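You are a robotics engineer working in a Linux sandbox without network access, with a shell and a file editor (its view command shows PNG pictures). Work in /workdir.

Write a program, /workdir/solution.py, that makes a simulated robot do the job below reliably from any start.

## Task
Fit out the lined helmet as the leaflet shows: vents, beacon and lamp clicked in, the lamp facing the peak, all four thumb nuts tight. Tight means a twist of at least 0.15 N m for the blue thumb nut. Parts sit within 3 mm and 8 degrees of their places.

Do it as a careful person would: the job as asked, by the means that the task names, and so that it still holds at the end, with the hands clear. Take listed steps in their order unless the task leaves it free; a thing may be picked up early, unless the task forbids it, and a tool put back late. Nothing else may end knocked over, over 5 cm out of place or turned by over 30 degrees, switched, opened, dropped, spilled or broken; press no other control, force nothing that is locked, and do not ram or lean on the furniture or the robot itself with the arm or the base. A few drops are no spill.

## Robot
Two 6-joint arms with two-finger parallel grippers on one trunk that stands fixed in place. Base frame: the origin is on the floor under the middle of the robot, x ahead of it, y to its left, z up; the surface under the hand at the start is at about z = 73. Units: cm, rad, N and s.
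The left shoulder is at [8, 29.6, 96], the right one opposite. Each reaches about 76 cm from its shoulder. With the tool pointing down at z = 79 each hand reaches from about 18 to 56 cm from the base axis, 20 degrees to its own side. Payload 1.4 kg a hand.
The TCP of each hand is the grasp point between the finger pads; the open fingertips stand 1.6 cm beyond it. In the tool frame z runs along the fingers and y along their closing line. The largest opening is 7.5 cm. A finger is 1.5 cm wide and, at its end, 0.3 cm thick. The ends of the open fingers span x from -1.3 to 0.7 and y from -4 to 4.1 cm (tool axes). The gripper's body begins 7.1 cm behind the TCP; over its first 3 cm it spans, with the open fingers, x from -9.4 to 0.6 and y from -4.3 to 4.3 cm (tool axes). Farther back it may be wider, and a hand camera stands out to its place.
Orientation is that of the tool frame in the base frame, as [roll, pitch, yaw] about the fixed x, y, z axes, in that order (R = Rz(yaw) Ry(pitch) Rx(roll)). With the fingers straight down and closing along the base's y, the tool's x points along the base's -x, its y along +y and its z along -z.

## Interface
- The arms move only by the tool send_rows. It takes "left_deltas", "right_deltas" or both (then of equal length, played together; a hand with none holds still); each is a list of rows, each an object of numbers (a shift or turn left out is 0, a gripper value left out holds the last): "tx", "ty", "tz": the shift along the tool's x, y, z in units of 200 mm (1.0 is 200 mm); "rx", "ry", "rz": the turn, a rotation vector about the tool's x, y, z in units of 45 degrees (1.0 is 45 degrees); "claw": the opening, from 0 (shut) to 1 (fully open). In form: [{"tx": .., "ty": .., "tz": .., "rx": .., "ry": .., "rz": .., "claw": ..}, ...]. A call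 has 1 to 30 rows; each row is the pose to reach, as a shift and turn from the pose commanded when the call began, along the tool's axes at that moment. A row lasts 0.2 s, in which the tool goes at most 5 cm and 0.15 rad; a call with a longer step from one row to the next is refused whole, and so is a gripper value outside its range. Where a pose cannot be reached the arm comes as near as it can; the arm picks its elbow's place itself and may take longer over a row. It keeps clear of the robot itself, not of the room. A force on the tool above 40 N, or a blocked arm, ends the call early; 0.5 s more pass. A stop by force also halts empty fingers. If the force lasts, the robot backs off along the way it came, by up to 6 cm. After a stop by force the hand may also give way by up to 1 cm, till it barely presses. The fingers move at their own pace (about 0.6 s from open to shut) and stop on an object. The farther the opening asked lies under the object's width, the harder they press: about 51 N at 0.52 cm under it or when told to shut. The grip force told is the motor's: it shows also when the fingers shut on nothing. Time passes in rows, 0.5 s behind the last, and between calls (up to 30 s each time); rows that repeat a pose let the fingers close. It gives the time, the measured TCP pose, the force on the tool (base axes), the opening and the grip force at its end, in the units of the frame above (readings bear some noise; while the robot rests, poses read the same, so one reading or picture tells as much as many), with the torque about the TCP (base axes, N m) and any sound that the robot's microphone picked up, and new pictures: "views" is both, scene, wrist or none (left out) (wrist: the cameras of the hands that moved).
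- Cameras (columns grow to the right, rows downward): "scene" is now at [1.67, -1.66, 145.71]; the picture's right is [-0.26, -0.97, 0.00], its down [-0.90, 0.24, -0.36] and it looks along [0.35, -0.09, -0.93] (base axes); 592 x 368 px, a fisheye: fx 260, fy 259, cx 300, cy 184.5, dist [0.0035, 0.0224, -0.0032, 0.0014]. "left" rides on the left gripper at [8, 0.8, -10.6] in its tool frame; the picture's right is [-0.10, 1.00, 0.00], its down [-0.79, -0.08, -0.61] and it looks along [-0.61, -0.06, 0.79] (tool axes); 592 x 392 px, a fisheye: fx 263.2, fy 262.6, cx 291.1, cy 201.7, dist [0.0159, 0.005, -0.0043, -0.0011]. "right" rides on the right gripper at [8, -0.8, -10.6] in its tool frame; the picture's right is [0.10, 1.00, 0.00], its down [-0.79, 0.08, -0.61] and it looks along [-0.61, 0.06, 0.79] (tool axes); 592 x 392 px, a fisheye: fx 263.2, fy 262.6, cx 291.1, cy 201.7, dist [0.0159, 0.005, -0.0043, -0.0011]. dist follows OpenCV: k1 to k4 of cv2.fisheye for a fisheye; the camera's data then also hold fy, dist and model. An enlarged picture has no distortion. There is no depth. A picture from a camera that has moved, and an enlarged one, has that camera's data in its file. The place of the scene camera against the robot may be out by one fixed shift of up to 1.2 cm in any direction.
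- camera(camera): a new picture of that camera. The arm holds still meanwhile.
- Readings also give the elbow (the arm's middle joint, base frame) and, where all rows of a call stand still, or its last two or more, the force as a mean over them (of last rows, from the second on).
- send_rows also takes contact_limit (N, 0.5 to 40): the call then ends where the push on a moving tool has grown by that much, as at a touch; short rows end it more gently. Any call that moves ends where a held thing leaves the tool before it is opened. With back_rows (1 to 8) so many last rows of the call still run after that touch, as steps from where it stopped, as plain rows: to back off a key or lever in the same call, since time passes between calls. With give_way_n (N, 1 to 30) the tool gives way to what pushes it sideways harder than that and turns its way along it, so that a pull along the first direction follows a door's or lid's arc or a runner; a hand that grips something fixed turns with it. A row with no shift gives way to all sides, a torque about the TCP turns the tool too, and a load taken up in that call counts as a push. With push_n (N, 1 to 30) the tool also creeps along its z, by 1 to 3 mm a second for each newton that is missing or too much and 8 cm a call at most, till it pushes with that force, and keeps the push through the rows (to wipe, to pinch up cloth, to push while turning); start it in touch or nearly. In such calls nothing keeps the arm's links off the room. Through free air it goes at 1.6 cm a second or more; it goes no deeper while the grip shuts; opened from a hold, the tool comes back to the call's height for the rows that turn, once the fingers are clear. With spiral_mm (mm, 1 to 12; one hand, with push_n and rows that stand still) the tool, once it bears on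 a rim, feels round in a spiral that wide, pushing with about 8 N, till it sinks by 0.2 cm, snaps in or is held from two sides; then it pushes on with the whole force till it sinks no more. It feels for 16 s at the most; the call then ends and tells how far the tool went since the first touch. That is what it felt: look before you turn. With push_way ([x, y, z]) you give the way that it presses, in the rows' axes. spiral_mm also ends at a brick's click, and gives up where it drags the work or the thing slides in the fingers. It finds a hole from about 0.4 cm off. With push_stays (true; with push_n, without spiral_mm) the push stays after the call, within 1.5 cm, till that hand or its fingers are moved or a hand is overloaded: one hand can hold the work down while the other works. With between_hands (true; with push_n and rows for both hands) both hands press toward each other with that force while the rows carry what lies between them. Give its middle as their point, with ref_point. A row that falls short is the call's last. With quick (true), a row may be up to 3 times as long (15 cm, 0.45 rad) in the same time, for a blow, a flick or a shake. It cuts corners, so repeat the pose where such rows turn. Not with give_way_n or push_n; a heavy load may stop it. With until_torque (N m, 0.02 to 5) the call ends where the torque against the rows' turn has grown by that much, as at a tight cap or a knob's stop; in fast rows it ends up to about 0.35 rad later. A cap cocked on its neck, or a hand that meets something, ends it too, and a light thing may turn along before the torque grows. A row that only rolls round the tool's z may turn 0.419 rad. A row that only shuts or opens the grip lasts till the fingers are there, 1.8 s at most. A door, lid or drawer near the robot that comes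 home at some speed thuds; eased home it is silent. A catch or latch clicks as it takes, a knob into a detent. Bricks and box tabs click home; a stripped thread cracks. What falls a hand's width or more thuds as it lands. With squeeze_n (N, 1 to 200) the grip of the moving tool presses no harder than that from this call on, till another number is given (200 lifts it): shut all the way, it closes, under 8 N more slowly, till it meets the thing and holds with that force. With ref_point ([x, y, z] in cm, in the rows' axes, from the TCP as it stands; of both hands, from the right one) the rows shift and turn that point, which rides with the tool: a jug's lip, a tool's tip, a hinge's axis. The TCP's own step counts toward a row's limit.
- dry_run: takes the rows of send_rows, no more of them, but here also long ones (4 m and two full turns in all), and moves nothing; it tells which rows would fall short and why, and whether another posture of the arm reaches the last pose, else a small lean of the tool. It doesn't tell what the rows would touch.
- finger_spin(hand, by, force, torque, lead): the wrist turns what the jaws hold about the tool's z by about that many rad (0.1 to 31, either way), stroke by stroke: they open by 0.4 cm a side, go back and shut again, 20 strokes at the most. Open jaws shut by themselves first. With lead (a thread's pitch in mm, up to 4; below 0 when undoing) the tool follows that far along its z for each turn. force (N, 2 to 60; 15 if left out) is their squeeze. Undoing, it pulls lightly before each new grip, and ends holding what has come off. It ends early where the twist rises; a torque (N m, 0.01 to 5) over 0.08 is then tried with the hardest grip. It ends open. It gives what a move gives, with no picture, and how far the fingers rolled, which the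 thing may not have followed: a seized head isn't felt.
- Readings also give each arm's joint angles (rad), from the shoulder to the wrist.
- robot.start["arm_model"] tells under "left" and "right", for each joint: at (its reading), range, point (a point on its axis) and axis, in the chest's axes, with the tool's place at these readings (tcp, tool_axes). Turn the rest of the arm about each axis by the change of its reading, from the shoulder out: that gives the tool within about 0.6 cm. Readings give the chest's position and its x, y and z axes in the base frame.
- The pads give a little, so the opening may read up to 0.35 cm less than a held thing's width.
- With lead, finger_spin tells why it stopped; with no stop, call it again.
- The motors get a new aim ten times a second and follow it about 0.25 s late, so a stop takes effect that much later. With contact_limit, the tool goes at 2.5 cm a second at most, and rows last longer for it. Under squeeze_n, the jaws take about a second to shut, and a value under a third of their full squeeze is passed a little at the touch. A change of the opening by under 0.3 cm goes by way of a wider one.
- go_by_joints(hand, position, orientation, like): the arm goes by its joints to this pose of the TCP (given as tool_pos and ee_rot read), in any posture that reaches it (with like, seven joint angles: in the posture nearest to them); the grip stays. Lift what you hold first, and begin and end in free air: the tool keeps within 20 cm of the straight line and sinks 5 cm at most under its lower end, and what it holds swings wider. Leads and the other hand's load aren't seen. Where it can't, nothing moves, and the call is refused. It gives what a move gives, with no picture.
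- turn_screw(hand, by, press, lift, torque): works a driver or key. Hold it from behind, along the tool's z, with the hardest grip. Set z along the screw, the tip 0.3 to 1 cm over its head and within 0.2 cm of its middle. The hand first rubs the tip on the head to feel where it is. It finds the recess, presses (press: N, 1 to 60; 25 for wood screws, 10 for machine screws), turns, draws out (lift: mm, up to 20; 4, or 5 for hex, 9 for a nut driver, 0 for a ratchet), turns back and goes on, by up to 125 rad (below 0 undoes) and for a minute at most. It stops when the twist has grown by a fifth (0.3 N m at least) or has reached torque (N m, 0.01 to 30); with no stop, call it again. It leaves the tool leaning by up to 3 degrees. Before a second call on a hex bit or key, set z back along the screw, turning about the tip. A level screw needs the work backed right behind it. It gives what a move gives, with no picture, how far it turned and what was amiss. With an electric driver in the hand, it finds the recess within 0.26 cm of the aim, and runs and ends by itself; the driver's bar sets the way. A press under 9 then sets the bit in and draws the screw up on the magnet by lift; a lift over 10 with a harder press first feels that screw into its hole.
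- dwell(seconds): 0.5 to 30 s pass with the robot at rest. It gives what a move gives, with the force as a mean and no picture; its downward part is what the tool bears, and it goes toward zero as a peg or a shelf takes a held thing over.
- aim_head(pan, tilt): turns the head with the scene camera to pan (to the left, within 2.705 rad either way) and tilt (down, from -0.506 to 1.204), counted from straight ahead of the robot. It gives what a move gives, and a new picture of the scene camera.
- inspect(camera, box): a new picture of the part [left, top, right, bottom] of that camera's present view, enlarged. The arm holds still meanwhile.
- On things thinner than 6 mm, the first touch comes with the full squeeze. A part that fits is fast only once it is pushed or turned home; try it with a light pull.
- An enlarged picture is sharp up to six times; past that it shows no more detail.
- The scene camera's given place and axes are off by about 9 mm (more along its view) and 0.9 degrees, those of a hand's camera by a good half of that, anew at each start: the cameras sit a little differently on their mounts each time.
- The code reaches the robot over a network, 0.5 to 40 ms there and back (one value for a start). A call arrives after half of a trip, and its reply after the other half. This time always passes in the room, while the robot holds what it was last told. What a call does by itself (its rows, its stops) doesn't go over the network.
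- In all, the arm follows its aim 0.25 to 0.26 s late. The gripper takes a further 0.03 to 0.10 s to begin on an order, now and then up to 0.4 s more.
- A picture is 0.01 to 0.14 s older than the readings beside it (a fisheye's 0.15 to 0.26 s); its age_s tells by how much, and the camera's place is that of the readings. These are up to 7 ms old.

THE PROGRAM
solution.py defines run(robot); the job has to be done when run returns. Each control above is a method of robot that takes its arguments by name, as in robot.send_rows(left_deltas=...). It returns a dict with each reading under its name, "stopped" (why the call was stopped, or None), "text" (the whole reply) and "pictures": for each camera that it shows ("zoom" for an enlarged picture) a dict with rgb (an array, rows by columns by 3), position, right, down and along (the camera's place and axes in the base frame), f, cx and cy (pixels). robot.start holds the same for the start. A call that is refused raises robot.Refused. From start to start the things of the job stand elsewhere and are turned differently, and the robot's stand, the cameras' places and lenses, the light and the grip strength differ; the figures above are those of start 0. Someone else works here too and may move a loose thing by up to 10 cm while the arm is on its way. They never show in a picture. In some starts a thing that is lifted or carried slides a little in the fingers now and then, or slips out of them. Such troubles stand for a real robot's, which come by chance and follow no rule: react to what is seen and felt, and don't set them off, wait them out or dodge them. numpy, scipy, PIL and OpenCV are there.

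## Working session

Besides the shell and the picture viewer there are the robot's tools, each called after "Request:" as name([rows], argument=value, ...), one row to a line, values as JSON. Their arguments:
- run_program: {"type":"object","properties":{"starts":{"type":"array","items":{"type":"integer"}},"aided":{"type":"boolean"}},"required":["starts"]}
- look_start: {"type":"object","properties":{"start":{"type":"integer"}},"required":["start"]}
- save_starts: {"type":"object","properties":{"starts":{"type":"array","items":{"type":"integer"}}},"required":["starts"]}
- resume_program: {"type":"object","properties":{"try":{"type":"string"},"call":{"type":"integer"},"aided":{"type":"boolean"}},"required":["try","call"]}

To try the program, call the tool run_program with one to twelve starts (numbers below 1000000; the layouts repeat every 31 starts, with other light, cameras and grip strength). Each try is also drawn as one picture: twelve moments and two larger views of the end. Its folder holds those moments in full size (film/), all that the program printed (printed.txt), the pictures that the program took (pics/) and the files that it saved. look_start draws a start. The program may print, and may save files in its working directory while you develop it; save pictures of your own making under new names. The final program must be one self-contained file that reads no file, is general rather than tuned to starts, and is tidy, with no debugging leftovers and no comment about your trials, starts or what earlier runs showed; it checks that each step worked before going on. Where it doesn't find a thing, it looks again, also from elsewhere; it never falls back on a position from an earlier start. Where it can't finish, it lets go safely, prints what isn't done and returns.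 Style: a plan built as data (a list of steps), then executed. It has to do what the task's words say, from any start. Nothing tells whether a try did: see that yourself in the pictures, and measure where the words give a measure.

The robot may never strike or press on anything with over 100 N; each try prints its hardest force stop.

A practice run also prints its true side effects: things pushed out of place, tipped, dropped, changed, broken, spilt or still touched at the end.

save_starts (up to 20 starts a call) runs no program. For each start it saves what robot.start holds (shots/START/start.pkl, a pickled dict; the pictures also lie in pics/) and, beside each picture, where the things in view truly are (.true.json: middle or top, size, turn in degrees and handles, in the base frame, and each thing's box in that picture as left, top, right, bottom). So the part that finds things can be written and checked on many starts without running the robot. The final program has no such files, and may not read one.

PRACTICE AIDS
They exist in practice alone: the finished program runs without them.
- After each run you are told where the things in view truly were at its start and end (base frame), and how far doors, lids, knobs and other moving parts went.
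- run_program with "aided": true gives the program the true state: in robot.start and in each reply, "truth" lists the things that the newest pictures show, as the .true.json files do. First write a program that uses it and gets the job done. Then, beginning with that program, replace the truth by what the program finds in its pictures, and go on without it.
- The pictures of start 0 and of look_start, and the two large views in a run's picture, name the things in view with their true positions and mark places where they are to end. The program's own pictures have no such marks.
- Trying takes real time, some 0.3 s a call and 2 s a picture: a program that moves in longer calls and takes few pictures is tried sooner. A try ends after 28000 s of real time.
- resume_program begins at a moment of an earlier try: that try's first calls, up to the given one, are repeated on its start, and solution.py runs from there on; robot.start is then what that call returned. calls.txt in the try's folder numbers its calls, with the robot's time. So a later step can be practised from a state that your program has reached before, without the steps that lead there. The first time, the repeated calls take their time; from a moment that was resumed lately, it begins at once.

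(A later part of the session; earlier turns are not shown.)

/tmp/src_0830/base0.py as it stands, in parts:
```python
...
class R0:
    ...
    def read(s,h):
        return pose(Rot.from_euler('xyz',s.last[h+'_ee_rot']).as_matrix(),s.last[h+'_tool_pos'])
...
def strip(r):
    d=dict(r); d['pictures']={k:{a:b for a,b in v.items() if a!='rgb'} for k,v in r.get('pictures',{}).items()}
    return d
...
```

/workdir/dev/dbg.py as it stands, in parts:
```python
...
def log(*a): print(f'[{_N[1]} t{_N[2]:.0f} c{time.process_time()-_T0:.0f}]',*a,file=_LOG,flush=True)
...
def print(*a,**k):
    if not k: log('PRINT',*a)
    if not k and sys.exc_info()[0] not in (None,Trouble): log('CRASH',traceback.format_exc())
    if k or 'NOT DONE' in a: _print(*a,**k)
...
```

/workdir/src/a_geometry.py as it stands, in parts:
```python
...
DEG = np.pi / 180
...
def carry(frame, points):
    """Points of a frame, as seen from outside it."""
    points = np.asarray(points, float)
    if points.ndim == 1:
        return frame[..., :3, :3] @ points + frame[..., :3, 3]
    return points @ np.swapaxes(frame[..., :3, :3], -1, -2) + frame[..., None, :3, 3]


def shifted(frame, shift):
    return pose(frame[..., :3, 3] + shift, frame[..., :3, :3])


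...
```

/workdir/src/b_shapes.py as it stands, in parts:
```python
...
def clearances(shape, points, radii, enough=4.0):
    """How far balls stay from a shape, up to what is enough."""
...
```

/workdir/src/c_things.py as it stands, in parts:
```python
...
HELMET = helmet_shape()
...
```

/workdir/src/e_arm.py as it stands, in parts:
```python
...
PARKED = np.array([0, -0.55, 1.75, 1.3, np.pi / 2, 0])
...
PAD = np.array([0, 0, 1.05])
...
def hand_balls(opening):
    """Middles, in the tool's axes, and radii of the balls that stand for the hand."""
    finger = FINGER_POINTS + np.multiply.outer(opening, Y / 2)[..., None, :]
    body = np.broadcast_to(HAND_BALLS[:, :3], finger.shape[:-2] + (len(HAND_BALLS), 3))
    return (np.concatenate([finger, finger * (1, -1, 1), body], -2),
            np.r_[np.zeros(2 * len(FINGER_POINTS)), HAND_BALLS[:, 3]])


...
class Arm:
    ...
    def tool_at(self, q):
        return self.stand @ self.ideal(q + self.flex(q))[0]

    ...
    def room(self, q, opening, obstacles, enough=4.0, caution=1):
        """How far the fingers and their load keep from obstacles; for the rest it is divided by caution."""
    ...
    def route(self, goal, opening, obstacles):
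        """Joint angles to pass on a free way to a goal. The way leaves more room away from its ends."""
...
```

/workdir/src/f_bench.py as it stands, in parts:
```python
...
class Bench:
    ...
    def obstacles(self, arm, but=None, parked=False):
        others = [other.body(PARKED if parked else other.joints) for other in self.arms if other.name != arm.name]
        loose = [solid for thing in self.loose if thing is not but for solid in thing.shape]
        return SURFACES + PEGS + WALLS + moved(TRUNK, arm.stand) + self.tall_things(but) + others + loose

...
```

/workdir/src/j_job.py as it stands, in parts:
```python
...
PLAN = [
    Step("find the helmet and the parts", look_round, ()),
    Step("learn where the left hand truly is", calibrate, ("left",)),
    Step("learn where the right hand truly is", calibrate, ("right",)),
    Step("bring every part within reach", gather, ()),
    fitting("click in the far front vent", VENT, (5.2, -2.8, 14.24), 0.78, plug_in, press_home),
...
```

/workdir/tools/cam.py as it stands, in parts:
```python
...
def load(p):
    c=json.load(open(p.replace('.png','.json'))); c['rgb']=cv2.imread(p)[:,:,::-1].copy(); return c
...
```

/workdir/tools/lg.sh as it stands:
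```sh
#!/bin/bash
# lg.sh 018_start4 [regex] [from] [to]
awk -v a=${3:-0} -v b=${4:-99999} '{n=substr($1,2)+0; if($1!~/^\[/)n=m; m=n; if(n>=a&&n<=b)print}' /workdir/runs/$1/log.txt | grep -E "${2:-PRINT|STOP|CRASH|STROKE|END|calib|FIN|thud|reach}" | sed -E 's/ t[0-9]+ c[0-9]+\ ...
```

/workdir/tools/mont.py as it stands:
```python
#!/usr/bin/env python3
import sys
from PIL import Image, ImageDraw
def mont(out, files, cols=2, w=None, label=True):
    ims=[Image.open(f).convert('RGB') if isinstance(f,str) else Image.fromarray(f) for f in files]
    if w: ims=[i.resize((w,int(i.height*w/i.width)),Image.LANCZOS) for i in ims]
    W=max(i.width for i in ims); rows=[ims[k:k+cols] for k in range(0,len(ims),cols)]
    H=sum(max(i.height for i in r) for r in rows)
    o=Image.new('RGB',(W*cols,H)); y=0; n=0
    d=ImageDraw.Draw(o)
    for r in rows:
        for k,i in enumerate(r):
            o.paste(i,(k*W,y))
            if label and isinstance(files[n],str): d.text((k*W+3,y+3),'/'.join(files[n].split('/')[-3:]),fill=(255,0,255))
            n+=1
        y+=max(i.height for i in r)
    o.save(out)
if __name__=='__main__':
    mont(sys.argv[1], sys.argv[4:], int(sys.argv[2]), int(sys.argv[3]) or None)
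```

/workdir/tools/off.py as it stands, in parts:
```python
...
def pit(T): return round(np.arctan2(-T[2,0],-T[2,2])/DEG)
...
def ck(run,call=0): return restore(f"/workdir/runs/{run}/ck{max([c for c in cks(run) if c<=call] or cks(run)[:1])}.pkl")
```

```bash
cd /workdir && cat > /tmp/p2.py <<'E'
exec(open('/workdir/tools/off.py').read())
R=[]
for d in sorted(glob.glob(f'/workdir/runs/024_start*')):
    run=d.split('/')[-1]; C=pickle.load(open(d+'/calls.pkl','rb')); C={c[0]:c for c in C}
    L=[l for l in open(d+'/log.txt') if l[0]=='[']; num=lambda l:int(l[1:].split()[0])
    steps=[i for i,l in enumerate(L) if 'STEP' in l]
    for a,b in zip(steps,steps[1:]):
        if 'click' not in L[a]: continue
        off=[l for l in L[a:b] if ' offset ' in l]
        if not off: continue
        n=num(off[-1]); snap=[num(l) for l in L[a:b] if 'snap' in l]
        bench,_=ck(run,num(L[b])+1); k=0 if C[n][4][0] else 1; arm=bench.arms[k]
        step=[s for s in PLAN if s.title in L[a]][0]; seat=step.details[1]
        T=lambda m:arm.tool_at(np.delete(C[m][2][arm.name+'_joint angles'],2))
        gap=np.array(off[-1].split('offset')[1].split('F')[0].strip(' []').split(),float)
        h=[l for l in L[a:b] if ' helmet [' in l and num(l)==n][0]; hz=float(h.split('helmet [')[1].split()[2])
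        home=inv(bench.helmet)@shifted(T(n-1),gap-hz*Z); w=C[n-1][2][arm.name+'_width']
        P=carry(home,hand_balls(w)[0][:84]); pad=carry(home,PAD)-seat.frame[:3,3]
        R.append((step.details[0].name[:4],round(clearances([s for s in HELMET if not s.is_mark],P,0).min(),2),round(P[:,2].min()-seat.frame[2,3],2),pad,pit(home),round(np.arcsin(home[2,1])/DEG),run[9:],n,snap[0]-n if snap else 'NO',h.split()[-1]))
for r in sorted(R,key=lambda r:r[:2]): print(*r)
E
python3 /tmp/p2.py | sed -E 's/ +/ /g; s/\[ /[/g; s/ \]/]/g; s/0\./\./g'
```

```text
beac -.2 -4.65 [-.17 .28 .69] -61 2 126 443 NO o154
beac .05 .01 [-.03 -.2 .73] 18 -1 124 267 NO o103
beac .08 -3.58 [.01 .24 .89] -56 2 133 560 2 o205
beac .08 -4.64 [. -.12 .96] -63 0 136 337 NO o119
beac .13 .09 [-.01 -.01 .65] 0 0 139 313 1 o101
beac .17 .13 [-.01 -.01 .82] 16 0 127 469 NO o161
beac .17 .13 [-.09 -.05 .72] -5 0 137 394 2 o141
beac .18 -3.71 [-.07 -.17 .98] -57 0 131 303 2 o107
beac .19 .15 [-.03 -.04 .72] 1 0 129 283 2 o109
beac .19 .15 [.1 .03 .84] 17 0 134 355 1 o139
beac .28 .24 [.08 -.03 1.04] 41 1 138 517 2 o168
beac .29 -2.36 [-.07 -.15 .97] -50 0 94 412 2 o147
lamp 1.27 .72 [.06 -.26 1.48] 25 1 126 1401 NO o366
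lamp 1.32 .76 [.2 -.21 1.55] 39 0 133 1559 -1 o388
lamp 1.33 .62 [.03 -.2 1.39] 40 0 94 1358 1 o316
lamp 1.39 -.21 [-.04 -.13 1.17] -39 0 124 1151 1 o303
lamp 1.43 1.07 [-.01 -.17 1.87] 32 -1 138 1559 -1 o351
lamp 2.05 .47 [.03 .07 1.23] 24 -1 131 1134 -1 o280
lamp 2.18 .6 [.05 .3 1.37] 22 -2 129 1136 1 o282
lamp 2.19 .61 [.02 .1 1.34] 23 0 134 1138 -1 o314
lamp 2.25 .67 [.08 -.01 1.3] 5 -1 137 927 -1 o286
lamp 2.25 .67 [.05 -.01 1.34] 9 -1 139 1100 -1 o271
vent -.03 -.07 [.1 -.08 .67] 25 0 127 274 NO o89
vent -.02 -.06 [-.13 .07 .69] 29 0 126 305 NO o109
vent .03 -.01 [-.01 -.1 .73] 25 0 131 271 2 o92
vent .04 -.0 [.02 .27 .72] 20 0 136 242 1 o87
vent .04 .0 [-.02 -.02 .79] 39 0 138 345 1 o104
vent .05 .01 [-.01 .03 .6] -5 0 136 276 2 o99
vent .09 .05 [.03 -.01 .75] 15 -1 137 291 1 o102
vent .1 .06 [.01 -.1 .65] 5 0 129 244 2 o90
vent .1 .06 [.02 -. .83] 30 -1 133 269 1 o88
vent .11 .07 [.02 -.13 .72] 11 0 124 170 2 o61
vent .11 -4.39 [.07 -.06 1.] -61 -1 127 435 2 o142
vent .11 -4.31 [.18 -.14 .96] -61 1 138 482 2 o148
vent .12 .08 [.02 -.1 .73] 10 1 136 205 1 o73
vent .12 .08 [.02 .14 .72] 10 0 137 256 2 o89
vent .14 .1 [-.1 -.03 .85] 30 0 127 231 2 o68
vent .15 .11 [.04 .13 .71] 0 -2 124 202 1 o72
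vent .15 .11 [.02 -. .79] 15 0 139 185 1 o55
vent .16 .12 [.01 -.01 .76] 10 0 129 206 1 o75
vent .16 .12 [.12 -.11 .83] 21 0 134 225 1 o87
vent .16 .12 [.04 .23 .74] -6 -1 137 359 1 o128
vent .17 .13 [.1 -.05 .88] 25 1 131 178 1 o60
vent .17 .13 [.01 -.14 .89] 26 1 131 210 2 o72
vent .17 .13 [.02 . .83] 20 0 133 303 1 o101
vent .17 .13 [-.03 .03 .9] 35 0 94 289 2 o100
vent .18 .14 [.11 -.05 .89] 30 0 126 245 1 o87
vent .18 .14 [.06 -.14 .89] 25 -1 94 358 1 o125
vent .19 .15 [.01 -.09 .75] 5 0 124 234 1 o83
vent .19 .15 [.01 -.03 .75] 5 0 139 280 1 o89
vent .2 -3.0 [.09 -.02 .95] -53 1 126 406 1 o140
vent .21 .17 [.02 -.16 .82] 10 0 137 323 1 o114
vent .21 .17 [. . .98] 35 -2 138 285 2 o85
vent .25 .21 [.14 -.07 .92] 20 0 129 172 1 o62
vent .26 .22 [.01 .09 .9] 15 0 124 132 1 o46
vent .26 -1.27 [.03 .01 .93] -44 0 133 338 2 o114
vent .26 .22 [.01 . .86] 9 0 139 250 1 o78
vent .28 .24 [.06 -.03 .99] 25 -1 138 415 2 o128
vent .29 .25 [.14 -.08 .98] 25 0 134 185 1 o71
vent .32 .28 [-.11 .11 .97] -16 1 127 344 1 o106
vent .32 .28 [.08 -.11 1.05] 36 0 133 232 1 o74
vent .33 .29 [.01 -.1 .99] 15 -1 134 259 1 o100
vent .35 .31 [.02 -.17 1.] 15 -1 139 219 1 o67
vent .37 .33 [.3 -.18 1.06] 20 -1 94 319 1 o110
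vent .39 .35 [.09 -.26 1.12] 41 0 131 146 1 o48
vent .41 .37 [.06 .02 1.05] 15 0 134 150 1 o58
vent .45 .41 [.26 .14 1.16] 30 0 94 256 1 o88
vent .46 .42 [.18 .1 1.16] 25 0 126 198 1 o68
vent .51 .47 [.2 -.23 1.21] 26 0 129 136 1 o48
vent .61 .57 [.33 -.38 1.31] 26 0 136 153 1 o57
```

```bash
cd /workdir && W=130 tools/lg.sh 024_start126 'PLAN|refit|offset|grip|TEXT|locate' 1365 1410; W=130 tools/lg.sh 024_start133 'TEXT|PLAN|PRINT' 340 565; python3 tools/mont.py /tmp/m.png 4 400 runs/024_start126/o35[68].jpg runs/024_start126/o36[06].jpg
```

```text
[1366] locate lamp [-15.9 12.22 3.24] tilt 0 yaw 8 sup .86 n101 o349
[1368] refit [.02 -.11 .06 -2.37 -.11 .18] sup .88 n80 o350
[1370] refit [-.06 -.08 .06 -2.06 -.41 .05] sup .89 n80 o351
[1372] refit [.05 -.04 .1 -1.77 -.39 .06] sup .89 n80 o352
[1374] refit [.05 -.22 .07 -1.91 -.42 -.16] sup .89 n80 o353
[1375] grip [0] {'squeeze': 12} 3.85
[1376] grip [0] {} 3.82
[1379] refit [0. 0. 0. 0. -0. 0.] sup .34 n80 o354
[1379] refit [.09 .02 .07 -.6 3.01 .7] sup .85 n80 o355
[1382] refit [0. -0. -0. -0. -0. -0.] sup .79 n80 o356
[1382] refit [.02 -0. -.03 -.01 .22 .03] sup .79 n80 o357
[1384] offset [.24 .26 -.89] F [-.1 -.9 -.2]
[1386] offset [-.08 -.04 -.83] F [3. 1.8 .6]
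[1388] offset [-.14 -.07 -.76] F [1.1 1.8 1.]
[1390] offset [.11 .09 -.93] F [3.8 3. .4]
[1392] offset [.03 .05 -1.01] F [.5 -.5 -.7]
[1394] offset [-.14 -.06 -1.2] F [.9 1.2 -1.2]
[1396] offset [-.16 -.07 -.75] F [-.7 .2 2.8]
[1398] offset [-.16 -.07 -.74] F [1.6 1.6 3.]
[1401] offset [0. -.01 -.64] F [1.7 2.1 3.2]
[1407] grip [4.3] {} 4.32
[1408] grip [4.7] {} 4.71
[340] TEXT ['heard: snap']
[346] PLAN beacon [18.29 36.71 1.4] tilt 90 yaw -103 left w2.8 cost 3.4 pitch 50->-40 seat beacon [0. 9.4 15.14] tilt 0 yaw -75
[513] PRINT click in the beacon: the beacon does not go into its seat
[533] PLAN beacon [17.71 36.73 1.51] tilt 82 yaw -152 left w2.8 cost 3.4 pitch 47->-35 seat beacon [0. 9.4 15.14] tilt 0 yaw -75
[536] PLAN beacon [18.05 37.29 1.47] tilt 99 yaw -34 left w2.8 cost 3.1 pitch 45->-55 seat beacon [0. 9.4 15.14] tilt 0 yaw -75
[562] TEXT ['heard: snap']
```

View /tmp/m.png

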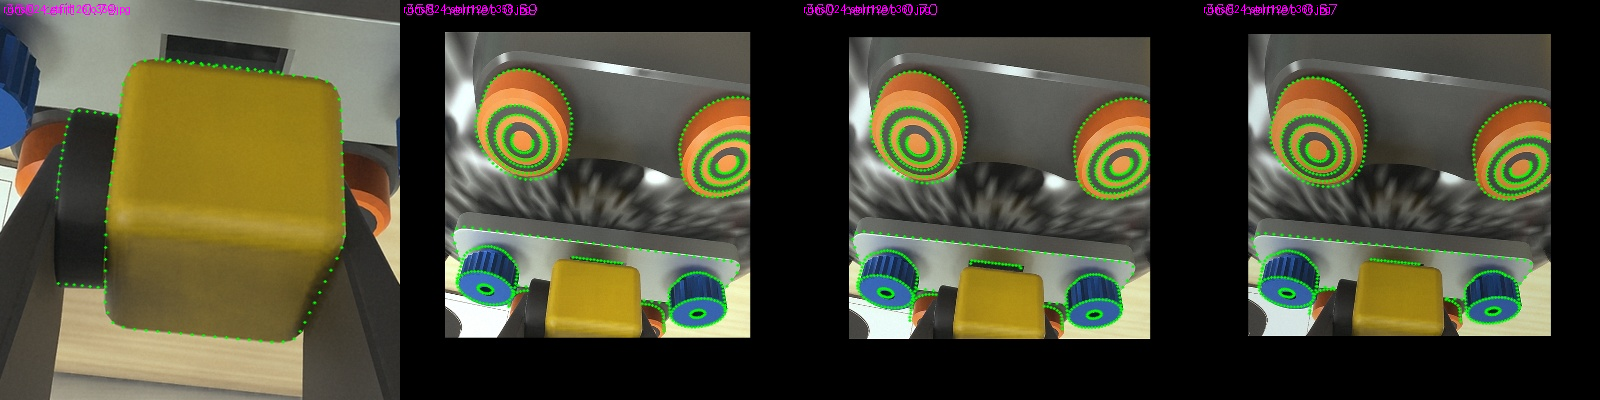

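```bash
cd /workdir && grep -n pop runs/024_start133/log.txt; W=110 tools/lg.sh 024_start133 'PLAN|refit|offset|grip|TEXT|locate|STEP' 1545 1580; W=110 tools/lg.sh 024_start133 'PLAN|refit|offset|grip|TEXT|locate' 346 385
```

```text
1028:[1566 t2241 c169] TEXT ['heard: pop']
[1545] offset [.02 .21 -1.22] F [-10.2 -10.5 -5.5]
[1547] offset [-.14 -.15 -1.32] F [4.5 4.3 .7]
[1549] offset [.09 .02 -1.15] F [-1.2 -2.9 -1.1]
[1551] offset [-.21 -.24 -1.45] F [.3 -.5 -1.1]
[1553] offset [-.21 -.24 -1.59] F [2.3 3.3 -.4]
[1555] offset [-.12 -.16 -1.86] F [2.8 2.7 -.2]
[1557] offset [.08 .09 -.84] F [.8 .8 .5]
[1558] TEXT ['heard: snap']
[1559] offset [.04 -.06 .02] F [3.1 2.7 2.4]
[1562] grip [4.3] {} 4.32
[1563] grip [4.7] {} 4.7
[1565] STEP check that every part is in its place
[1566] TEXT ['heard: pop']
[1570] STEP clear the hands
[346] PLAN beacon [18.29 36.71 1.4] tilt 90 yaw -103 left w2.8 cost 3.4 pitch 50->-40 seat beacon [0. 9.4 15.1
[350] locate beacon [18. 36.88 1.52] tilt 88 yaw -164 sup .90 n108 o115
[352] refit [.03 -.28 .02 1.08 5.73 5.44] sup .67 n71 o116
[354] refit [-.08 .06 -.03 .04 1.46 -.2] sup .73 n74 o117
[356] refit [-.1 -0. -.08 .31 1.43 -.9] sup .67 n74 o118
[358] refit [.26 .06 .12 -.08 1.83 3.89] sup .71 n74 o119
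[359] grip [0] {'squeeze': 12} 2.74
[360] grip [0] {} 2.69
[363] refit [0. 0. 0. 0. -0. 0.] sup .54 n74 o120
[363] refit [.03 .03 .02 .09 .47 .01] sup .74 n74 o121
[363] refit [-.37 .06 -.07 -.02 -48.09 -3.29] sup .77 n72 o122
[363] refit [.05 .04 .11 -.33 5.99 -1.17] sup .73 n74 o123
[363] refit [.07 -.01 .47 3.1 32.83 2.55] sup .69 n73 o124
[363] refit [.08 -.01 .45 3.66 32.67 .97] sup .70 n74 o125
[366] refit [0. 0. 0. 0. -0. 0.] sup .72 n74 o126
[366] refit [.02 -0. .01 .36 -1.86 .39] sup .86 n74 o127
[368] offset [-.01 -.11 -1.31] F [-2.8 -1.1 -1.4]
[370] offset [-.13 -.03 -1.27] F [-3.1 -.9 -.3]
[372] offset [-.13 -0. -.92] F [6.6 1.7 2.]
[374] offset [-.16 .03 -.91] F [1. .4 3.4]
[377] offset [.05 .17 -.79] F [1.4 .4 2.6]
[380] offset [.02 .15 -.79] F [-2.2 -1.1 2.7]
[384] refit [0. -0. 0. -0. -0. -0.] sup .77 n74 o134
[384] refit [0. -.02 .01 .25 -.28 .25] sup .84 n74 o135
```

```bash
cd /workdir && python3 tools/mont.py /tmp/m.png 4 380 runs/024_start133/o11[569].jpg runs/024_start133/o12[127].jpg runs/024_start133/o13[23].jpg; cat > /tmp/p3.py <<'E'
exec(open('/workdir/tools/off.py').read())
run='024_start133'; C={c[0]:c for c in pickle.load(open(f'runs/{run}/calls.pkl','rb'))}
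bench,_=ck(run,1566); arm=bench.arms[1]
for m in list(range(1543,1570)):
    if 'right_joint angles' in C[m][2]:
        q=np.delete(C[m][2]['right_joint angles'],2); T=arm.tool_at(q); print(m,C[m][1],q,carry(T,PAD),pit(T),C[m][2]['right_width'],round(arm.room(q,C[m][2]['right_width'],bench.obstacles(arm)),2))
way=[arm.joints,*arm.route(PARKED,arm.opening,bench.obstacles(arm))]; print(np.array(way))
for a,b in zip(way,way[1:]):
    Q=np.linspace(a,b,30)[:14]; print(np.c_[carry(arm.tool_at(Q),PAD[None])[:,0],arm.room(Q,arm.opening,bench.obstacles(arm))])
E
python3 /tmp/p3.py
```

```text
1544 send_rows [0.74 0.91 0.8  0.86 2.04 0.6 ] [-0.   -0.57 18.61] 40 3.82 -0.03
1546 send_rows [0.74 0.91 0.82 0.84 2.02 0.6 ] [ 0.12 -0.39 18.51] 40 3.82 -0.21
1548 send_rows [0.74 0.9  0.83 0.85 2.02 0.6 ] [-0.06 -0.51 18.55] 40 3.82 -0.08
1550 send_rows [0.74 0.9  0.83 0.83 2.02 0.6 ] [ 0.21 -0.31 18.7 ] 40 3.82 -0.29
1552 send_rows [0.74 0.9  0.83 0.83 2.02 0.6 ] [ 0.22 -0.3  18.98] 40 3.82 -0.31
1554 send_rows [0.74 0.89 0.83 0.83 2.02 0.6 ] [ 0.14 -0.37 19.24] 41 3.82 -0.18
1556 send_rows [0.74 0.9  0.85 0.83 2.03 0.6 ] [-0.04 -0.57 18.14] 40 3.82 -0.03
1558 send_rows [0.74 0.9  0.87 0.8  2.02 0.6 ] [ 0.04 -0.52 17.26] 39 3.82 -0.07
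1560 send_rows [0.74 0.9  0.88 0.79 2.03 0.59] [ 0.07 -0.54 17.22] 40 3.82 -0.06
1561 send_rows [0.74 0.9  0.88 0.79 2.03 0.59] [ 0.11 -0.58 17.33] 40 3.82 -0.04
1562 send_rows [0.74 0.9  0.89 0.77 2.03 0.59] [ 0.16 -0.51 17.08] 40 4.32 0.16
1563 send_rows [0.74 0.9  0.9  0.77 2.03 0.59] [ 0.17 -0.53 17.15] 40 4.7 0.16
1564 send_rows [0.74 0.9  0.81 0.86 2.03 0.59] [ 0.03 -0.64 19.16] 40 4.7 0.35
1565 dwell [0.74 0.9  0.81 0.86 2.03 0.59] [ 0.03 -0.64 19.16] 40 4.7 0.35
1566 send_rows [ 0.   -0.55  1.75  1.3   1.58  0.  ] [-26.54 -34.97  37.29] 37 4.7 4.0
[[ 0.74  0.9   0.81  0.86  2.03  0.59]
 [ 0.   -0.55  1.75  1.3   1.57  0.  ]]
[[  0.03  -0.64  19.16   0.35]
 [  0.11  -2.23  20.59   1.05]
 [  0.08  -3.83  21.98   2.44]
 [ -0.03  -5.44  23.33   3.93]
 [ -0.24  -7.06  24.63   4.  ]
 [ -0.55  -8.68  25.89   4.  ]
 [ -0.94 -10.3   27.08   4.  ]
 [ -1.43 -11.9   28.23   4.  ]
 [ -2.   -13.49  29.32   4.  ]
 [ -2.66 -15.05  30.35   4.  ]
 [ -3.4  -16.58  31.32   4.  ]
 [ -4.22 -18.07  32.23   4.  ]
 [ -5.11 -19.53  33.08   4.  ]
 [ -6.08 -20.94  33.86   4.  ]]
```

View /tmp/m.png

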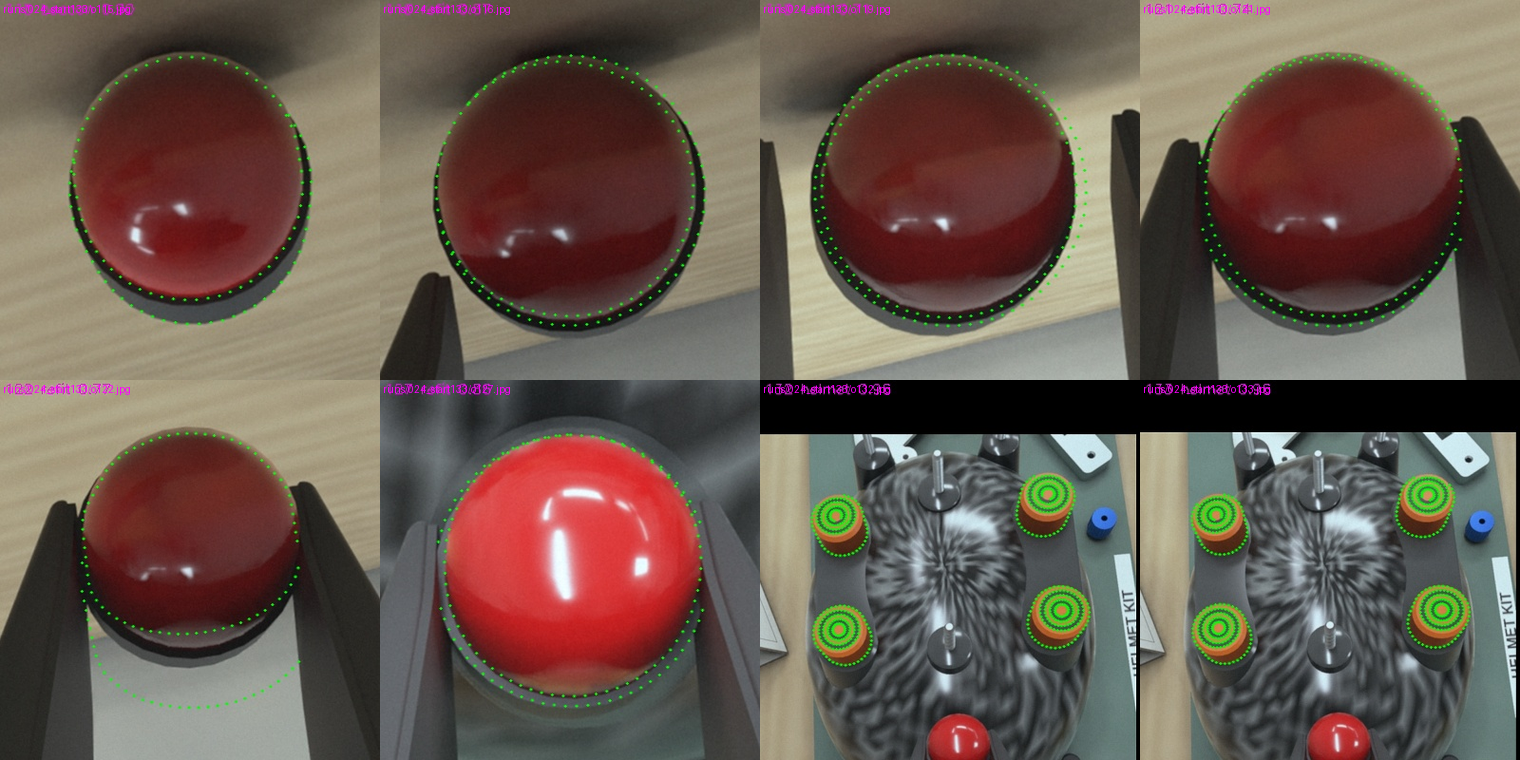

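```bash
cd /workdir && W=150 tools/lg.sh 024_start127 'PLAN|locate|SHOVE|PRINT|GONE|SEARCH|vantage' 513 600 | head -40; W=150 tools/lg.sh 024_start127 'rail' 0 513 | head -20
```

```text
[513] PRINT click in the beacon: _() missing 1 required positional argument: 'spread'
[513] PRINT NOT DONE click in the beacon
[518] PLAN rail [-14.16 -14.96 1.66] tilt 0 yaw 94 right w3.2 cost 1.8 pitch 30->30 seat rail [0. 0. 15.25] tilt 0 yaw 90
[521] locate rail [-12.58 -12.37 1.57] tilt 12 yaw 128 sup .00 n95 o165
[523] locate rail [-6.55 -20.09 1.8] tilt 1 yaw 89 sup .94 n95 o166
[523] PLAN rail [-6.5 -20.03 1.69] tilt 1 yaw 89 right w3.2 cost 1.8 pitch 30->30 seat rail [0. 0. 15.25] tilt 0 yaw 90
[526] locate rail [-6.49 -20.04 1.6] tilt 1 yaw 89 sup .15 n102 o167
[528] locate rail [2.69 -24.48 2.1] tilt 0 yaw 86 sup .14 n106 o168
[529] locate rail [-14.31 -15.96 6.12] tilt 0 yaw 68 sup .08 n64 o169
[530] locate rail [-16.04 -24.89 5.12] tilt 8 yaw 84 sup .08 n77 o170
[531] locate rail [-1.15 -26.68 1.72] tilt 1 yaw 171 sup .03 n81 o171
[532] locate rail [-20.18 -6.11 .48] tilt 0 yaw -16 sup .08 n30 o172
[533] locate rail [.93 -23.35 1.75] tilt 0 yaw 80 sup .05 n96 o173
[534] locate rail [-6.46 -20.06 1.64] tilt 1 yaw 89 sup .28 n90 o174
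[535] locate rail [-11.71 1.59 2.77] tilt 11 yaw -78 sup .08 n42 o175
[536] locate rail [21.5 13.25 .45] tilt 0 yaw 176 sup .00 n60 o176
[536] SEARCH ['rail']
[542] locate rail [-6.48 -20.12 1.75] tilt 0 yaw 88 sup .85 n86 o178
[542] PLAN rail [-6.43 -20.14 1.65] tilt 0 yaw 88 right w3.2 cost 1.8 pitch 30->30 seat rail [0. 0. 15.25] tilt 0 yaw 90
[545] locate rail [-6.53 -20.04 1.57] tilt 1 yaw 89 sup .13 n101 o179
[547] locate rail [2.63 -24.48 2.05] tilt 0 yaw 86 sup .13 n103 o180
[548] locate rail [-.97 -27.2 1.67] tilt 2 yaw 154 sup .03 n73 o181
[549] locate rail [2.41 -24.3 1.64] tilt 1 yaw 73 sup .04 n101 o182
[550] locate rail [-13.62 -10.48 2.79] tilt 13 yaw 103 sup .18 n15 o183
[551] locate rail [-20.16 -9. .52] tilt 0 yaw -174 sup .03 n32 o184
[552] locate rail [-19.82 -4.54 .37] tilt 0 yaw 157 sup .10 n32 o185
[553] locate rail [-6.54 -20.08 1.59] tilt 1 yaw 89 sup .27 n89 o186
[554] locate rail [-6.54 -20.06 1.58] tilt 1 yaw 89 sup .87 n92 o187
[554] PLAN rail [-6.53 -20.21 1.72] tilt 1 yaw 89 right w3.2 cost 1.7 pitch 29->30 seat rail [0. 0. 15.25] tilt 0 yaw 90
[557] locate rail [-6.45 -20.04 1.62] tilt 1 yaw 89 sup .10 n101 o188
[559] locate rail [3. -24.32 1.84] tilt 0 yaw 86 sup .13 n103 o189
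[560] locate rail [-.97 -26.33 1.36] tilt 7 yaw -8 sup .02 n76 o190
[561] locate rail [2.83 -24.33 1.99] tilt 4 yaw 90 sup .13 n106 o191
[562] locate rail [-13.64 -10.35 2.81] tilt 14 yaw 104 sup .17 n14 o192
[563] locate rail [-21.93 -21.84 .41] tilt 0 yaw 68 sup .05 n73 o193
[564] locate rail [-14.65 -14.73 1.61] tilt 2 yaw 88 sup .18 n24 o194
[565] locate rail [-6.45 -20.05 1.62] tilt 1 yaw 89 sup .27 n89 o195
[566] locate rail [-14.01 9.2 1.8] tilt 2 yaw 96 sup .21 n52 o196
[566] SEARCH ['rail']
[572] locate rail [-6.48 -20.12 1.75] tilt 0 yaw 88 sup .85 n86 o198
[22] locate rail [-14.21 -15.09 1.81] tilt 0 yaw 94 sup .88 n87 o11
[96] locate rail [-14.3 -15.22 1.37] tilt 1 yaw 95 sup .90 n104 o30
[111] still rail [-14.18 -15.16 1.65] .75 .93 
[111] still rail [-14.18 -15.16 1.65] .75 .93 
[116] PLAN rail [-14.18 -15.16 1.65] tilt 0 yaw 95 right w3.2 cost 6.1 pitch 45->180 seat rail [-2.44 0. 4.27] tilt 135 yaw 180
[116] PLAN rail [-14.18 -15.16 1.65] tilt 0 yaw 95 right w3.2 cost 6.1 pitch 45->180 seat rail [-2.44 0. 4.27] tilt 135 yaw 180
[120] locate rail [-14.08 -15.05 1.66] tilt 1 yaw 95 sup .80 n83 o36
[291] still rail [-14.16 -14.96 1.66] .75 .93 
[291] still rail [-14.16 -14.96 1.66] .75 .93 
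[300] still rail [-14.16 -14.96 1.66] .75 .93 
[300] still rail [-14.16 -14.96 1.66] .75 .93 
[310] still rail [-14.16 -14.96 1.66] .75 .93 
[310] still rail [-14.16 -14.96 1.66] .75 .93 
[488] still rail [-14.16 -14.96 1.66] .75 .93 
[488] still rail [-14.16 -14.96 1.66] .75 .93 
[500] still rail [-14.16 -14.96 1.66] .75 .93 
[500] still rail [-14.16 -14.96 1.66] .75 .93 
[511] still rail [-14.16 -14.96 1.66] .75 .93 
[511] still rail [-14.16 -14.96 1.66] .75 .93 
```

```bash
cd /workdir && W=150 tools/lg.sh 024_start136 'PLAN|locate|SHOVE\?|PRINT|GONE|SEARCH|vantage|refit|grip' 1135 1256 | head -70
```

```text
[1146] refit [.01 0. -.06 -.14 -.09 .22] sup .93 n50 o286
[1146] PLAN lamp [-17.14 25.02 3.1] tilt 0 yaw -70 right w3.85 cost 2.4 pitch -0->0 seat lamp [0. -.2 16.88] tilt 0 yaw -90
[1146] vantage [.26 0. 3.63 13.61 12.81 13.25]
[1149] locate lamp [-17.22 25.12 3.28] tilt 1 yaw -69 sup .81 n135 o287
[1153] refit [0. 0. 0. 0. 0. 0.] sup .00 n0 o288
[1155] refit [0. 0. 0. 0. 0. 0.] sup .00 n0 o289
[1157] refit [0. 0. 0. 0. 0. 0.] sup .00 n15 o290
[1158] grip [0] {'squeeze': 12} 3.86
[1159] grip [0] {} 3.82
[1162] refit [0. 0. 0. 0. -0. -0.] sup .34 n70 o291
[1162] refit [.15 .01 -.07 -.14 .91 -.18] sup .50 n70 o292
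[1162] refit [.21 .12 -.33 -1.52 67.59 -6.3] sup .65 n56 o293
[1162] refit [-.17 -.05 .3 1.12 3.47 -.55] sup .55 n78 o294
[1162] refit [-.53 -.07 .17 -.01 38.06 .42] sup .46 n77 o295
[1162] refit [-.93 -.09 .29 3.15 8.75 -1.53] sup .32 n74 o296
[1165] refit [-0. -0. -0. -0. 0. -0.] sup .35 n56 o297
[1165] refit [.09 -.01 -.01 .05 .03 .04] sup .37 n56 o298
[1165] refit [.29 -.11 -.05 5.27 16.8 2.31] sup .39 n57 o299
[1165] refit [.31 -.09 -.01 4.07 18.72 2.44] sup .39 n57 o300
[1165] refit [-.09 -.01 -.38 1.22 -21.33 -.74] sup .31 n69 o301
[1165] refit [-.06 -.11 .26 .75 -60.88 6.05] sup .30 n70 o302
[1165] PRINT click in the lamp, facing the peak: the lamp is not made out in the fingers
[1175] grip [4.2] {} 4.21
[1176] grip [5.8] {} 5.81
[1183] PLAN lamp [-17.37 25.19 3.11] tilt 68 yaw -65 left w3.85 cost 4.3 pitch -32->35 seat lamp [0. -.2 16.88] tilt 0 yaw -90
[1186] locate lamp [-17.34 25.09 3.24] tilt 1 yaw -70 sup .90 n101 o304
[1186] PLAN lamp [-17.36 25.09 3.09] tilt 0 yaw -70 right w3.85 cost 2.7 pitch -0->0 seat lamp [0. -.2 16.88] tilt 0 yaw -90
[1187] vantage [.26 0. 3.63 13.61 12.81 13.25]
[1190] locate lamp [-17.47 25.1 3.33] tilt 2 yaw -69 sup .81 n124 o305
[1194] refit [0. 0. 0. 0. 0. 0.] sup .00 n0 o306
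[1196] refit [0. 0. 0. 0. 0. 0.] sup .00 n0 o307
[1198] refit [0. 0. 0. 0. 0. 0.] sup .00 n0 o308
[1199] grip [0] {'squeeze': 12} 3.86
[1200] grip [0] {} 3.82
[1203] refit [0. -0. 0. -0. -0. -0.] sup .37 n70 o309
[1203] refit [.08 .01 -.02 -.6 .95 -.05] sup .49 n70 o310
[1203] refit [-.42 -0. .26 -1.99 64.34 -2.93] sup .61 n63 o311
[1203] refit [-.21 -.04 .33 .52 6.47 -.6] sup .53 n80 o312
[1203] refit [-.16 -.02 .12 -1.27 20.27 -.58] sup .49 n80 o313
[1203] refit [-.26 -.01 .35 -1.06 2.36 -.02] sup .54 n80 o314
[1206] refit [0. -0. -0. 0. -0. -0.] sup .29 n63 o315
[1206] refit [.06 .03 -.06 .19 .33 -.48] sup .34 n63 o316
[1206] refit [1.1 .01 -.47 1.79 30.21 1.17] sup .36 n67 o317
[1206] refit [.86 -.02 -.58 4.42 22.84 .31] sup .37 n59 o318
[1206] refit [-.28 .01 -.23 1.92 -24.29 -2.68] sup .30 n75 o319
[1206] refit [.56 -0. -.2 1.88 -56.49 3.11] sup .35 n80 o320
[1206] PRINT click in the lamp, facing the peak: the lamp is not made out in the fingers
[1216] grip [4.3] {} 4.33
[1217] grip [4.7] {} 4.72
[1225] still lamp [-17.04 25.32 3.11] .75 .01 GONE
[1225] SEARCH ['lamp']
[1245] locate lamp [-20.93 25.13 1.8] tilt 89 yaw -87 sup .89 n101 o323
[1245] PLAN none lamp [-20.97 25.13 1.73] tilt 89 yaw -87
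[1245] SHOVE? lamp [-20.97 25.13 1.73] tilt 89 yaw -87 [('l', False), ('r', False)] [1.52 .87 .28] [1.52 -.88 .28] cost inf
[1245] SHOVE? lamp [-20.97 25.13 1.73] tilt 89 yaw -87 [('l', False), ('r', False)] [1.52 .87 .28] [1.52 -.88 .28] cost inf
[1245] PRINT click in the lamp, facing the peak: no hand can take the lamp
[1252] PLAN none lamp [-20.97 25.13 1.73] tilt 89 yaw -87
[1252] SHOVE? lamp [-20.97 25.13 1.73] tilt 89 yaw -87 [('l', False), ('r', False)] [1.52 .87 .28] [1.52 -.88 .28] cost inf
[1252] SHOVE? lamp [-20.97 25.13 1.73] tilt 89 yaw -87 [('l', False), ('r', False)] [1.52 .87 .28] [1.52 -.88 .28] cost inf
[1252] PRINT click in the lamp, facing the peak: no hand can take the lamp
[1252] PRINT NOT DONE click in the lamp, facing the peak
```

```bash
cd /workdir && python3 tools/mont.py /tmp/m.png 5 320 runs/024_start127/o16[67].jpg runs/024_start127/o174.jpg runs/024_start136/o28[7].jpg runs/024_start136/o29[01237].jpg runs/024_start136/o310.jpg; cat src/d_vision.py
```

```text
# ---------------------------------------------------------------------------- pictures

def tone(rgb, colour):
    """How much pixels are of a colour: 0 to 1 for the hues, an open scale for the others."""
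    red, green, blue = np.moveaxis(np.log(rgb + np.float32(10)), -1, 0)
    a, b = red - green, green - blue
    return {
        "orange": lambda: ramp(a, 0.3, 0.45) * ramp(b - 0.3 * a, 0, 0.1),
        "red": lambda: ramp(a, 0.2, 0.5) * ramp(0.4 * a - b, -0.1, 0.1),
        "yellow": lambda: ramp(b - 0.7 * a, 0.35, 0.55) * ramp(a, 0.45, 0.35),
        "blue": lambda: ramp(-a - b, 0.2, 0.5),
        "green": lambda: ramp(-a, 0, 0.1) * ramp(b, -0.1, 0) * ramp(green, 3.9, 4.2),
        "white": lambda: (np.minimum(red, blue) - 2 * np.abs(b)) / 0.5,
        "bright": lambda: green / 0.6,
        "dark": lambda: np.maximum(np.maximum(red, green), blue) / -0.6,
    }[colour]()


class Picture:
    """A camera's picture with its lens and its pose."""

    def __init__(self, data, frame):
        self.rgb, self.frame = np.ascontiguousarray(data["rgb"], np.uint8), frame
        self.size = np.array(self.rgb.shape[1::-1])
        self.focal = np.array([data["f"], data.get("fy", data["f"])])
        self.centre = np.array([data["cx"], data["cy"]]) - 0.5
        self.fisheye = data.get("dist")

    @property
    def eye(self):
        return self.frame[:3, 3]

    def project(self, points):
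        local = (points - self.eye) @ self.frame[:3, :3]
        if self.fisheye is None:
            return local[..., :2] / np.maximum(local[..., 2:], 0.1) * self.focal + self.centre
        off = np.arctan2(norm(local[..., :2], axis=-1, keepdims=True), local[..., 2:])
        return unit(local[..., :2]) * off * np.polyval([*self.fisheye[::-1], 1], off ** 2) * self.focal + self.centre

    def rays(self, pixels):
        """The ways in which pixels of an enlarged picture look."""
        flat = (pixels - self.centre) / self.focal
        return unit(flat @ self.frame[:3, :2].T + self.frame[:3, 2])

    def shows(self, pixels, border=0):
        return ((pixels >= border) & (pixels <= self.size - 1 - border)).all(-1)

    def scale(self, point):
        """Pixels to a centimetre at a point."""
        return self.focal[0] / max((point - self.eye) @ self.frame[:3, 2], 1)

    def sample(self, pixels, blur):
        image = cv2.GaussianBlur(self.rgb.astype(np.float32), (0, 0), blur)
        return cv2.remap(image, pixels.astype(np.float32), None, cv2.INTER_LINEAR, borderMode=cv2.BORDER_REPLICATE)


def outline(shape, picture, blockers):
    """Points on the edges between colours that a picture should show of a shape.

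    Gives the points, their outward normals in the picture, the colours within and without, and which may be faint.
    """
    points, normals, owners, faint = [np.zeros((0, 3))], [np.zeros((0, 2))], [], []
    for number, solid in enumerate(shape):
        pixels = picture.project(solid.points)
        if solid.colour is None or not picture.shows(pixels).any():
            continue
        long, short = np.linalg.svd(pixels - pixels.mean(0), compute_uv=False)
        ring = cv2.convexHull(pixels.astype(np.float32), returnPoints=False)[:, 0]
        ring = np.r_[ring, ring[0]]
        sides = np.diff(pixels[ring], axis=0)
        walked = np.r_[0, np.cumsum(norm(sides, axis=1))]
        count = int(np.clip(2.5 * np.sqrt(walked[-1]), 8, 80))
        side, share = np.divmod(np.interp((np.arange(count) + 0.5) / count * walked[-1], walked, range(len(ring))), 1)
        side, share = side.astype(int), share[:, None]
        points.append(solid.points[ring[side]] * (1 - share) + solid.points[ring[side + 1]] * share)
        normals.append(unit(sides[side, ::-1] * (1, -1)))
        owners += [number] * count
        faint += [solid.is_glossy and short < 0.3 * long] * count
    points, normals, solids = np.concatenate(points), np.concatenate(normals), [*shape, *blockers]
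    pixels = picture.project(points)
    first, depth = first_hits(solids, picture.eye, picture.rays(np.r_[pixels - 0.3 * normals, pixels + normals]))
    (inner, outer), beside = first.reshape(2, -1), depth[len(points):]
    colours = np.array([solid.colour or "" for solid in solids] + [""])
    keep = (inner == owners) & (colours[inner] != colours[outer]) & picture.shows(pixels, 3)
    keep &= beside > norm(points - picture.eye, axis=1) - 0.5
    return points[keep], normals[keep], colours[inner[keep]], colours[outer[keep]], np.array(faint, bool)[keep]


def find_edges(picture, pixels, normals, inner, outer, reach, stride):
    """How far along each normal the picture changes from the inner colour to the outer, and how clearly."""
    count = int(reach / stride) + 5
    steps = np.arange(-count, count + 1) * stride
    strips = picture.sample(pixels[:, None] + normals[:, None] * steps[:, None], blur=0.3 + 0.8 * stride)
    fall = np.zeros((len(pixels), len(steps) - 8))
    for colours, sign in ((inner, 1), (outer, -1)):
        for colour in set(" ".join(colours).split()):
            rows = np.char.find(colours, colour) >= 0
            shade = tone(strips[rows], colour)
            fall[rows] = np.maximum(fall[rows], sign * (shade[:, :-8] - shade[:, 8:]))
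    steps = steps[4:-4]
    contrast = norm(strips[:, 6:-2] - strips[:, 2:-6], axis=2)
    clarity = np.sqrt(contrast) * np.minimum(fall, 0.5)
    best = (clarity * np.exp(-0.7 * (steps / reach) ** 2))[:, 1:-1].argmax(1) + 1
    rows = np.arange(len(best))
    before, top, after = (contrast[rows, best + k] for k in (-1, 0, 1))
    fraction = np.clip((after - before) / np.maximum(2 * top - before - after, 1e-3) / 2, -1, 1)
    return steps[best] + fraction * stride, ramp(clarity[rows, best], 0.3, 1.6)


@dataclass
class Fit:
    """A pose found in a picture, the share of its edges that this bears out, and how many were looked for."""
    frame: np.ndarray
    support: float
    edges: int


def fit_edges(shape, guess, picture, spread, axes=np.eye(3), blockers=(), reaches=(0.3, 0.2, 0.1, 0.05), start=None):
    """Pulls a shape onto its edges in a picture.

    The spread tells how far the pose may be from the guess, along and about the given axes. The glossy red
    dome mirrors what is behind it and so looks smaller than it is: by how much is a seventh unknown.
    """
    prior = block_diag(axes.T, axes.T, 1) / np.r_[spread, 0.06][:, None]
    frame = guess if start is None else start
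    for reach in reaches:
        points, normals, inner, outer, faint = outline(moved(shape, frame), picture, blockers)
        if (~faint).sum() < 8:
            return Fit(frame, 0, 0)
        pixels, scale = picture.project(points), picture.scale(points.mean(0))
        gap, weight = find_edges(picture, pixels, normals, inner, outer, max(2.5, reach * scale),
                                 max(0.5, 0.012 * scale))
        trials = picture.project(carry(nudged(frame, 1e-4 * np.eye(6)) @ inv(frame), points))
        slope = np.c_[((trials - pixels) * normals).sum(2).T / 1e-4 / scale, inner == "red"]
        gap, noise = gap / scale, np.hypot(0.012, 0.45 / scale)
        step, pull = np.zeros(7), prior[:, :6] @ step_between(frame, guess)
        for width in (1, 0.5, 0.25, 0.25, 0.25):
            trust = weight / (1 + ((gap - slope @ step) / np.maximum(width * reach, 1.5 * noise)) ** 2) ** 2
            trust = slope.T * trust * min(1, 40 / len(gap)) / noise ** 2
            step = np.linalg.solve(trust @ slope + prior.T @ prior, trust @ gap + prior.T @ pull)
        frame, borne = nudged(frame, step[:6]), weight * np.exp(-((gap - slope @ step) / (3 * noise)) ** 2)
    return Fit(frame, max(borne.mean(), borne[~faint].mean()), len(borne))


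def likeness(shape, picture, blockers):
    """The share of what a picture shows within a shape that its colours and the slopes of its faces explain."""
    corners = picture.project(np.concatenate([solid.points for solid in shape]))
    stride = np.ptp(corners, axis=0).max() / 46
    pixels = corners.min(0) + stride * (np.moveaxis(np.indices((50, 50))[::-1], 0, -1) - 1.5)
    rays = picture.rays(pixels).reshape(-1, 3)
    first, depth = first_hits([*shape, *blockers], picture.eye, rays)
    colours = sorted({solid.colour or "" for solid in shape})
    terms = np.zeros((len(rays), len(colours), 4), np.float32)
    for number, solid in enumerate(shape):
        hit = first == number
        faces = (picture.eye + rays[hit] * depth[hit, None]) @ solid.faces[:, :3].T + solid.faces[:, 3]
        terms[hit, colours.index(solid.colour or "")] = np.c_[solid.faces[faces.argmax(1), :3], np.ones(hit.sum())]
    inside = terms[..., 3].sum(1).reshape(50, 50) * picture.shows(pixels)
    inside = cv2.GaussianBlur(inside, (0, 0), 1) > 0.97
    if inside.sum() < 60:
        return 0
    terms = cv2.GaussianBlur(terms.reshape(50, 50, -1), (0, 0), np.hypot(0.8, 1.3 / stride))[inside]
    shades = np.sqrt(picture.sample(pixels, blur=0.9 * stride)[inside])
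    rest = shades - terms @ np.linalg.solve(terms.T @ terms + 0.1 * np.eye(terms.shape[1]), terms.T @ shades)
    return 1 - rest.var(0).sum() / (shades.var(0).sum() + 1e-3)


class Patch:
    """The colours round a point of a picture, seen square on, for matching drawings of a part."""

    def __init__(self, picture, kind, point, search, blockers):
        self.kind, self.eye, self.point = kind, picture.eye, point
        along = unit(point - self.eye)
        right = unit(np.cross(picture.frame[:3, 1], along))
        self.axes, self.range = np.c_[right, np.cross(along, right), along], norm(point - self.eye)
        self.scale = 22 / kind.radius
        self.margin = int(search * self.scale) + 1
        grid = np.moveaxis(np.indices([57 + 2 * self.margin] * 2)[::-1], 0, -1) - 28 - self.margin
        places = point + grid / self.scale @ self.axes[:, :2].T
        rgb = picture.sample(picture.project(places), blur=max(0.5, 0.4 * picture.scale(point) / self.scale))
        depth = first_hits(blockers, self.eye, unit(places - self.eye).reshape(-1, 3))[1].reshape(grid.shape[:2])
        self.seen = (picture.shows(picture.project(places)) & (depth > self.range - 1.5)).astype(np.float32)
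        main, dark = tone(rgb, kind.colour), tone(rgb, "dark")
        if kind.colour == "white":
            main = ramp(main, np.median(main), np.percentile(main, 98) + 0.01)
        main = cv2.morphologyEx(main, cv2.MORPH_CLOSE, np.ones([int(0.25 * self.scale) * 2 + 1] * 2, np.uint8))
        dark = ramp(dark - np.percentile(dark, 30), 0.4, 1.4) * (1 - main)
        self.image = np.dstack([main, 0.5 * dark]).astype(np.float32) * self.seen[..., None]
        self.energy = np.dstack([(self.image ** 2).sum(2), self.seen])

    def draw(self, turn):
        """The part in its main colour and dark. Solids on the far side of the first go under it."""
        shape, image = self.kind.shape, np.zeros((171, 171, 2), np.uint8)
        eye = np.r_[(self.eye - self.point) @ turn + self.kind.middle, 1]
        for number in np.argsort(np.arange(len(shape)) * np.sign(self.kind.partings @ eye)):
            if shape[number].is_mark and self.kind.is_round:
                continue
            local = (shape[number].points - self.kind.middle) @ (turn.T @ self.axes)
            pixels = local[:, :2] * (3 * self.scale * self.range / (self.range + local[:, 2:])) + 85.5
            colour = shape[number].colour or ""
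            ink = 200 * (self.kind.colour in colour), 100 * (colour == "dark")
            cv2.fillConvexPoly(image, cv2.convexHull(pixels.astype(np.int32)), ink)
        return cv2.resize(image, (57, 57), interpolation=cv2.INTER_AREA).astype(np.float32) / 200

    def match(self, turn):
        """How well the part, turned so, matches at best, and the ray on which its middle then lies."""
        drawing = self.draw(turn)
        scores = cv2.matchTemplate(self.image, drawing, cv2.TM_CCORR)
        halo = cv2.dilate(drawing.max(2), np.ones((9, 9), np.uint8)) > 0.2
        own = (drawing ** 2).sum(2)
        energy = cv2.matchTemplate(self.energy, np.dstack([halo, 0.95 * own]), cv2.TM_CCORR)
        _, score, _, where = cv2.minMaxLoc(2 * scores / (energy + 0.05 * own.sum() + 1))
        return score, unit(self.point + self.axes[:, :2] @ (np.array(where) - self.margin) / self.scale - self.eye)

    def climb(self, turn, axes):
        """Turns the part about some axes while that makes the match better."""
        best = self.match(turn)
        for degrees, axis in product((6, 3), axes):
            for sign in (1, -1):
                trial = about(axis, sign * degrees) @ turn
                result = self.match(trial)
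                if result[0] > best[0]:
                    turn, best = trial, result
                    break
        return turn, *best
```

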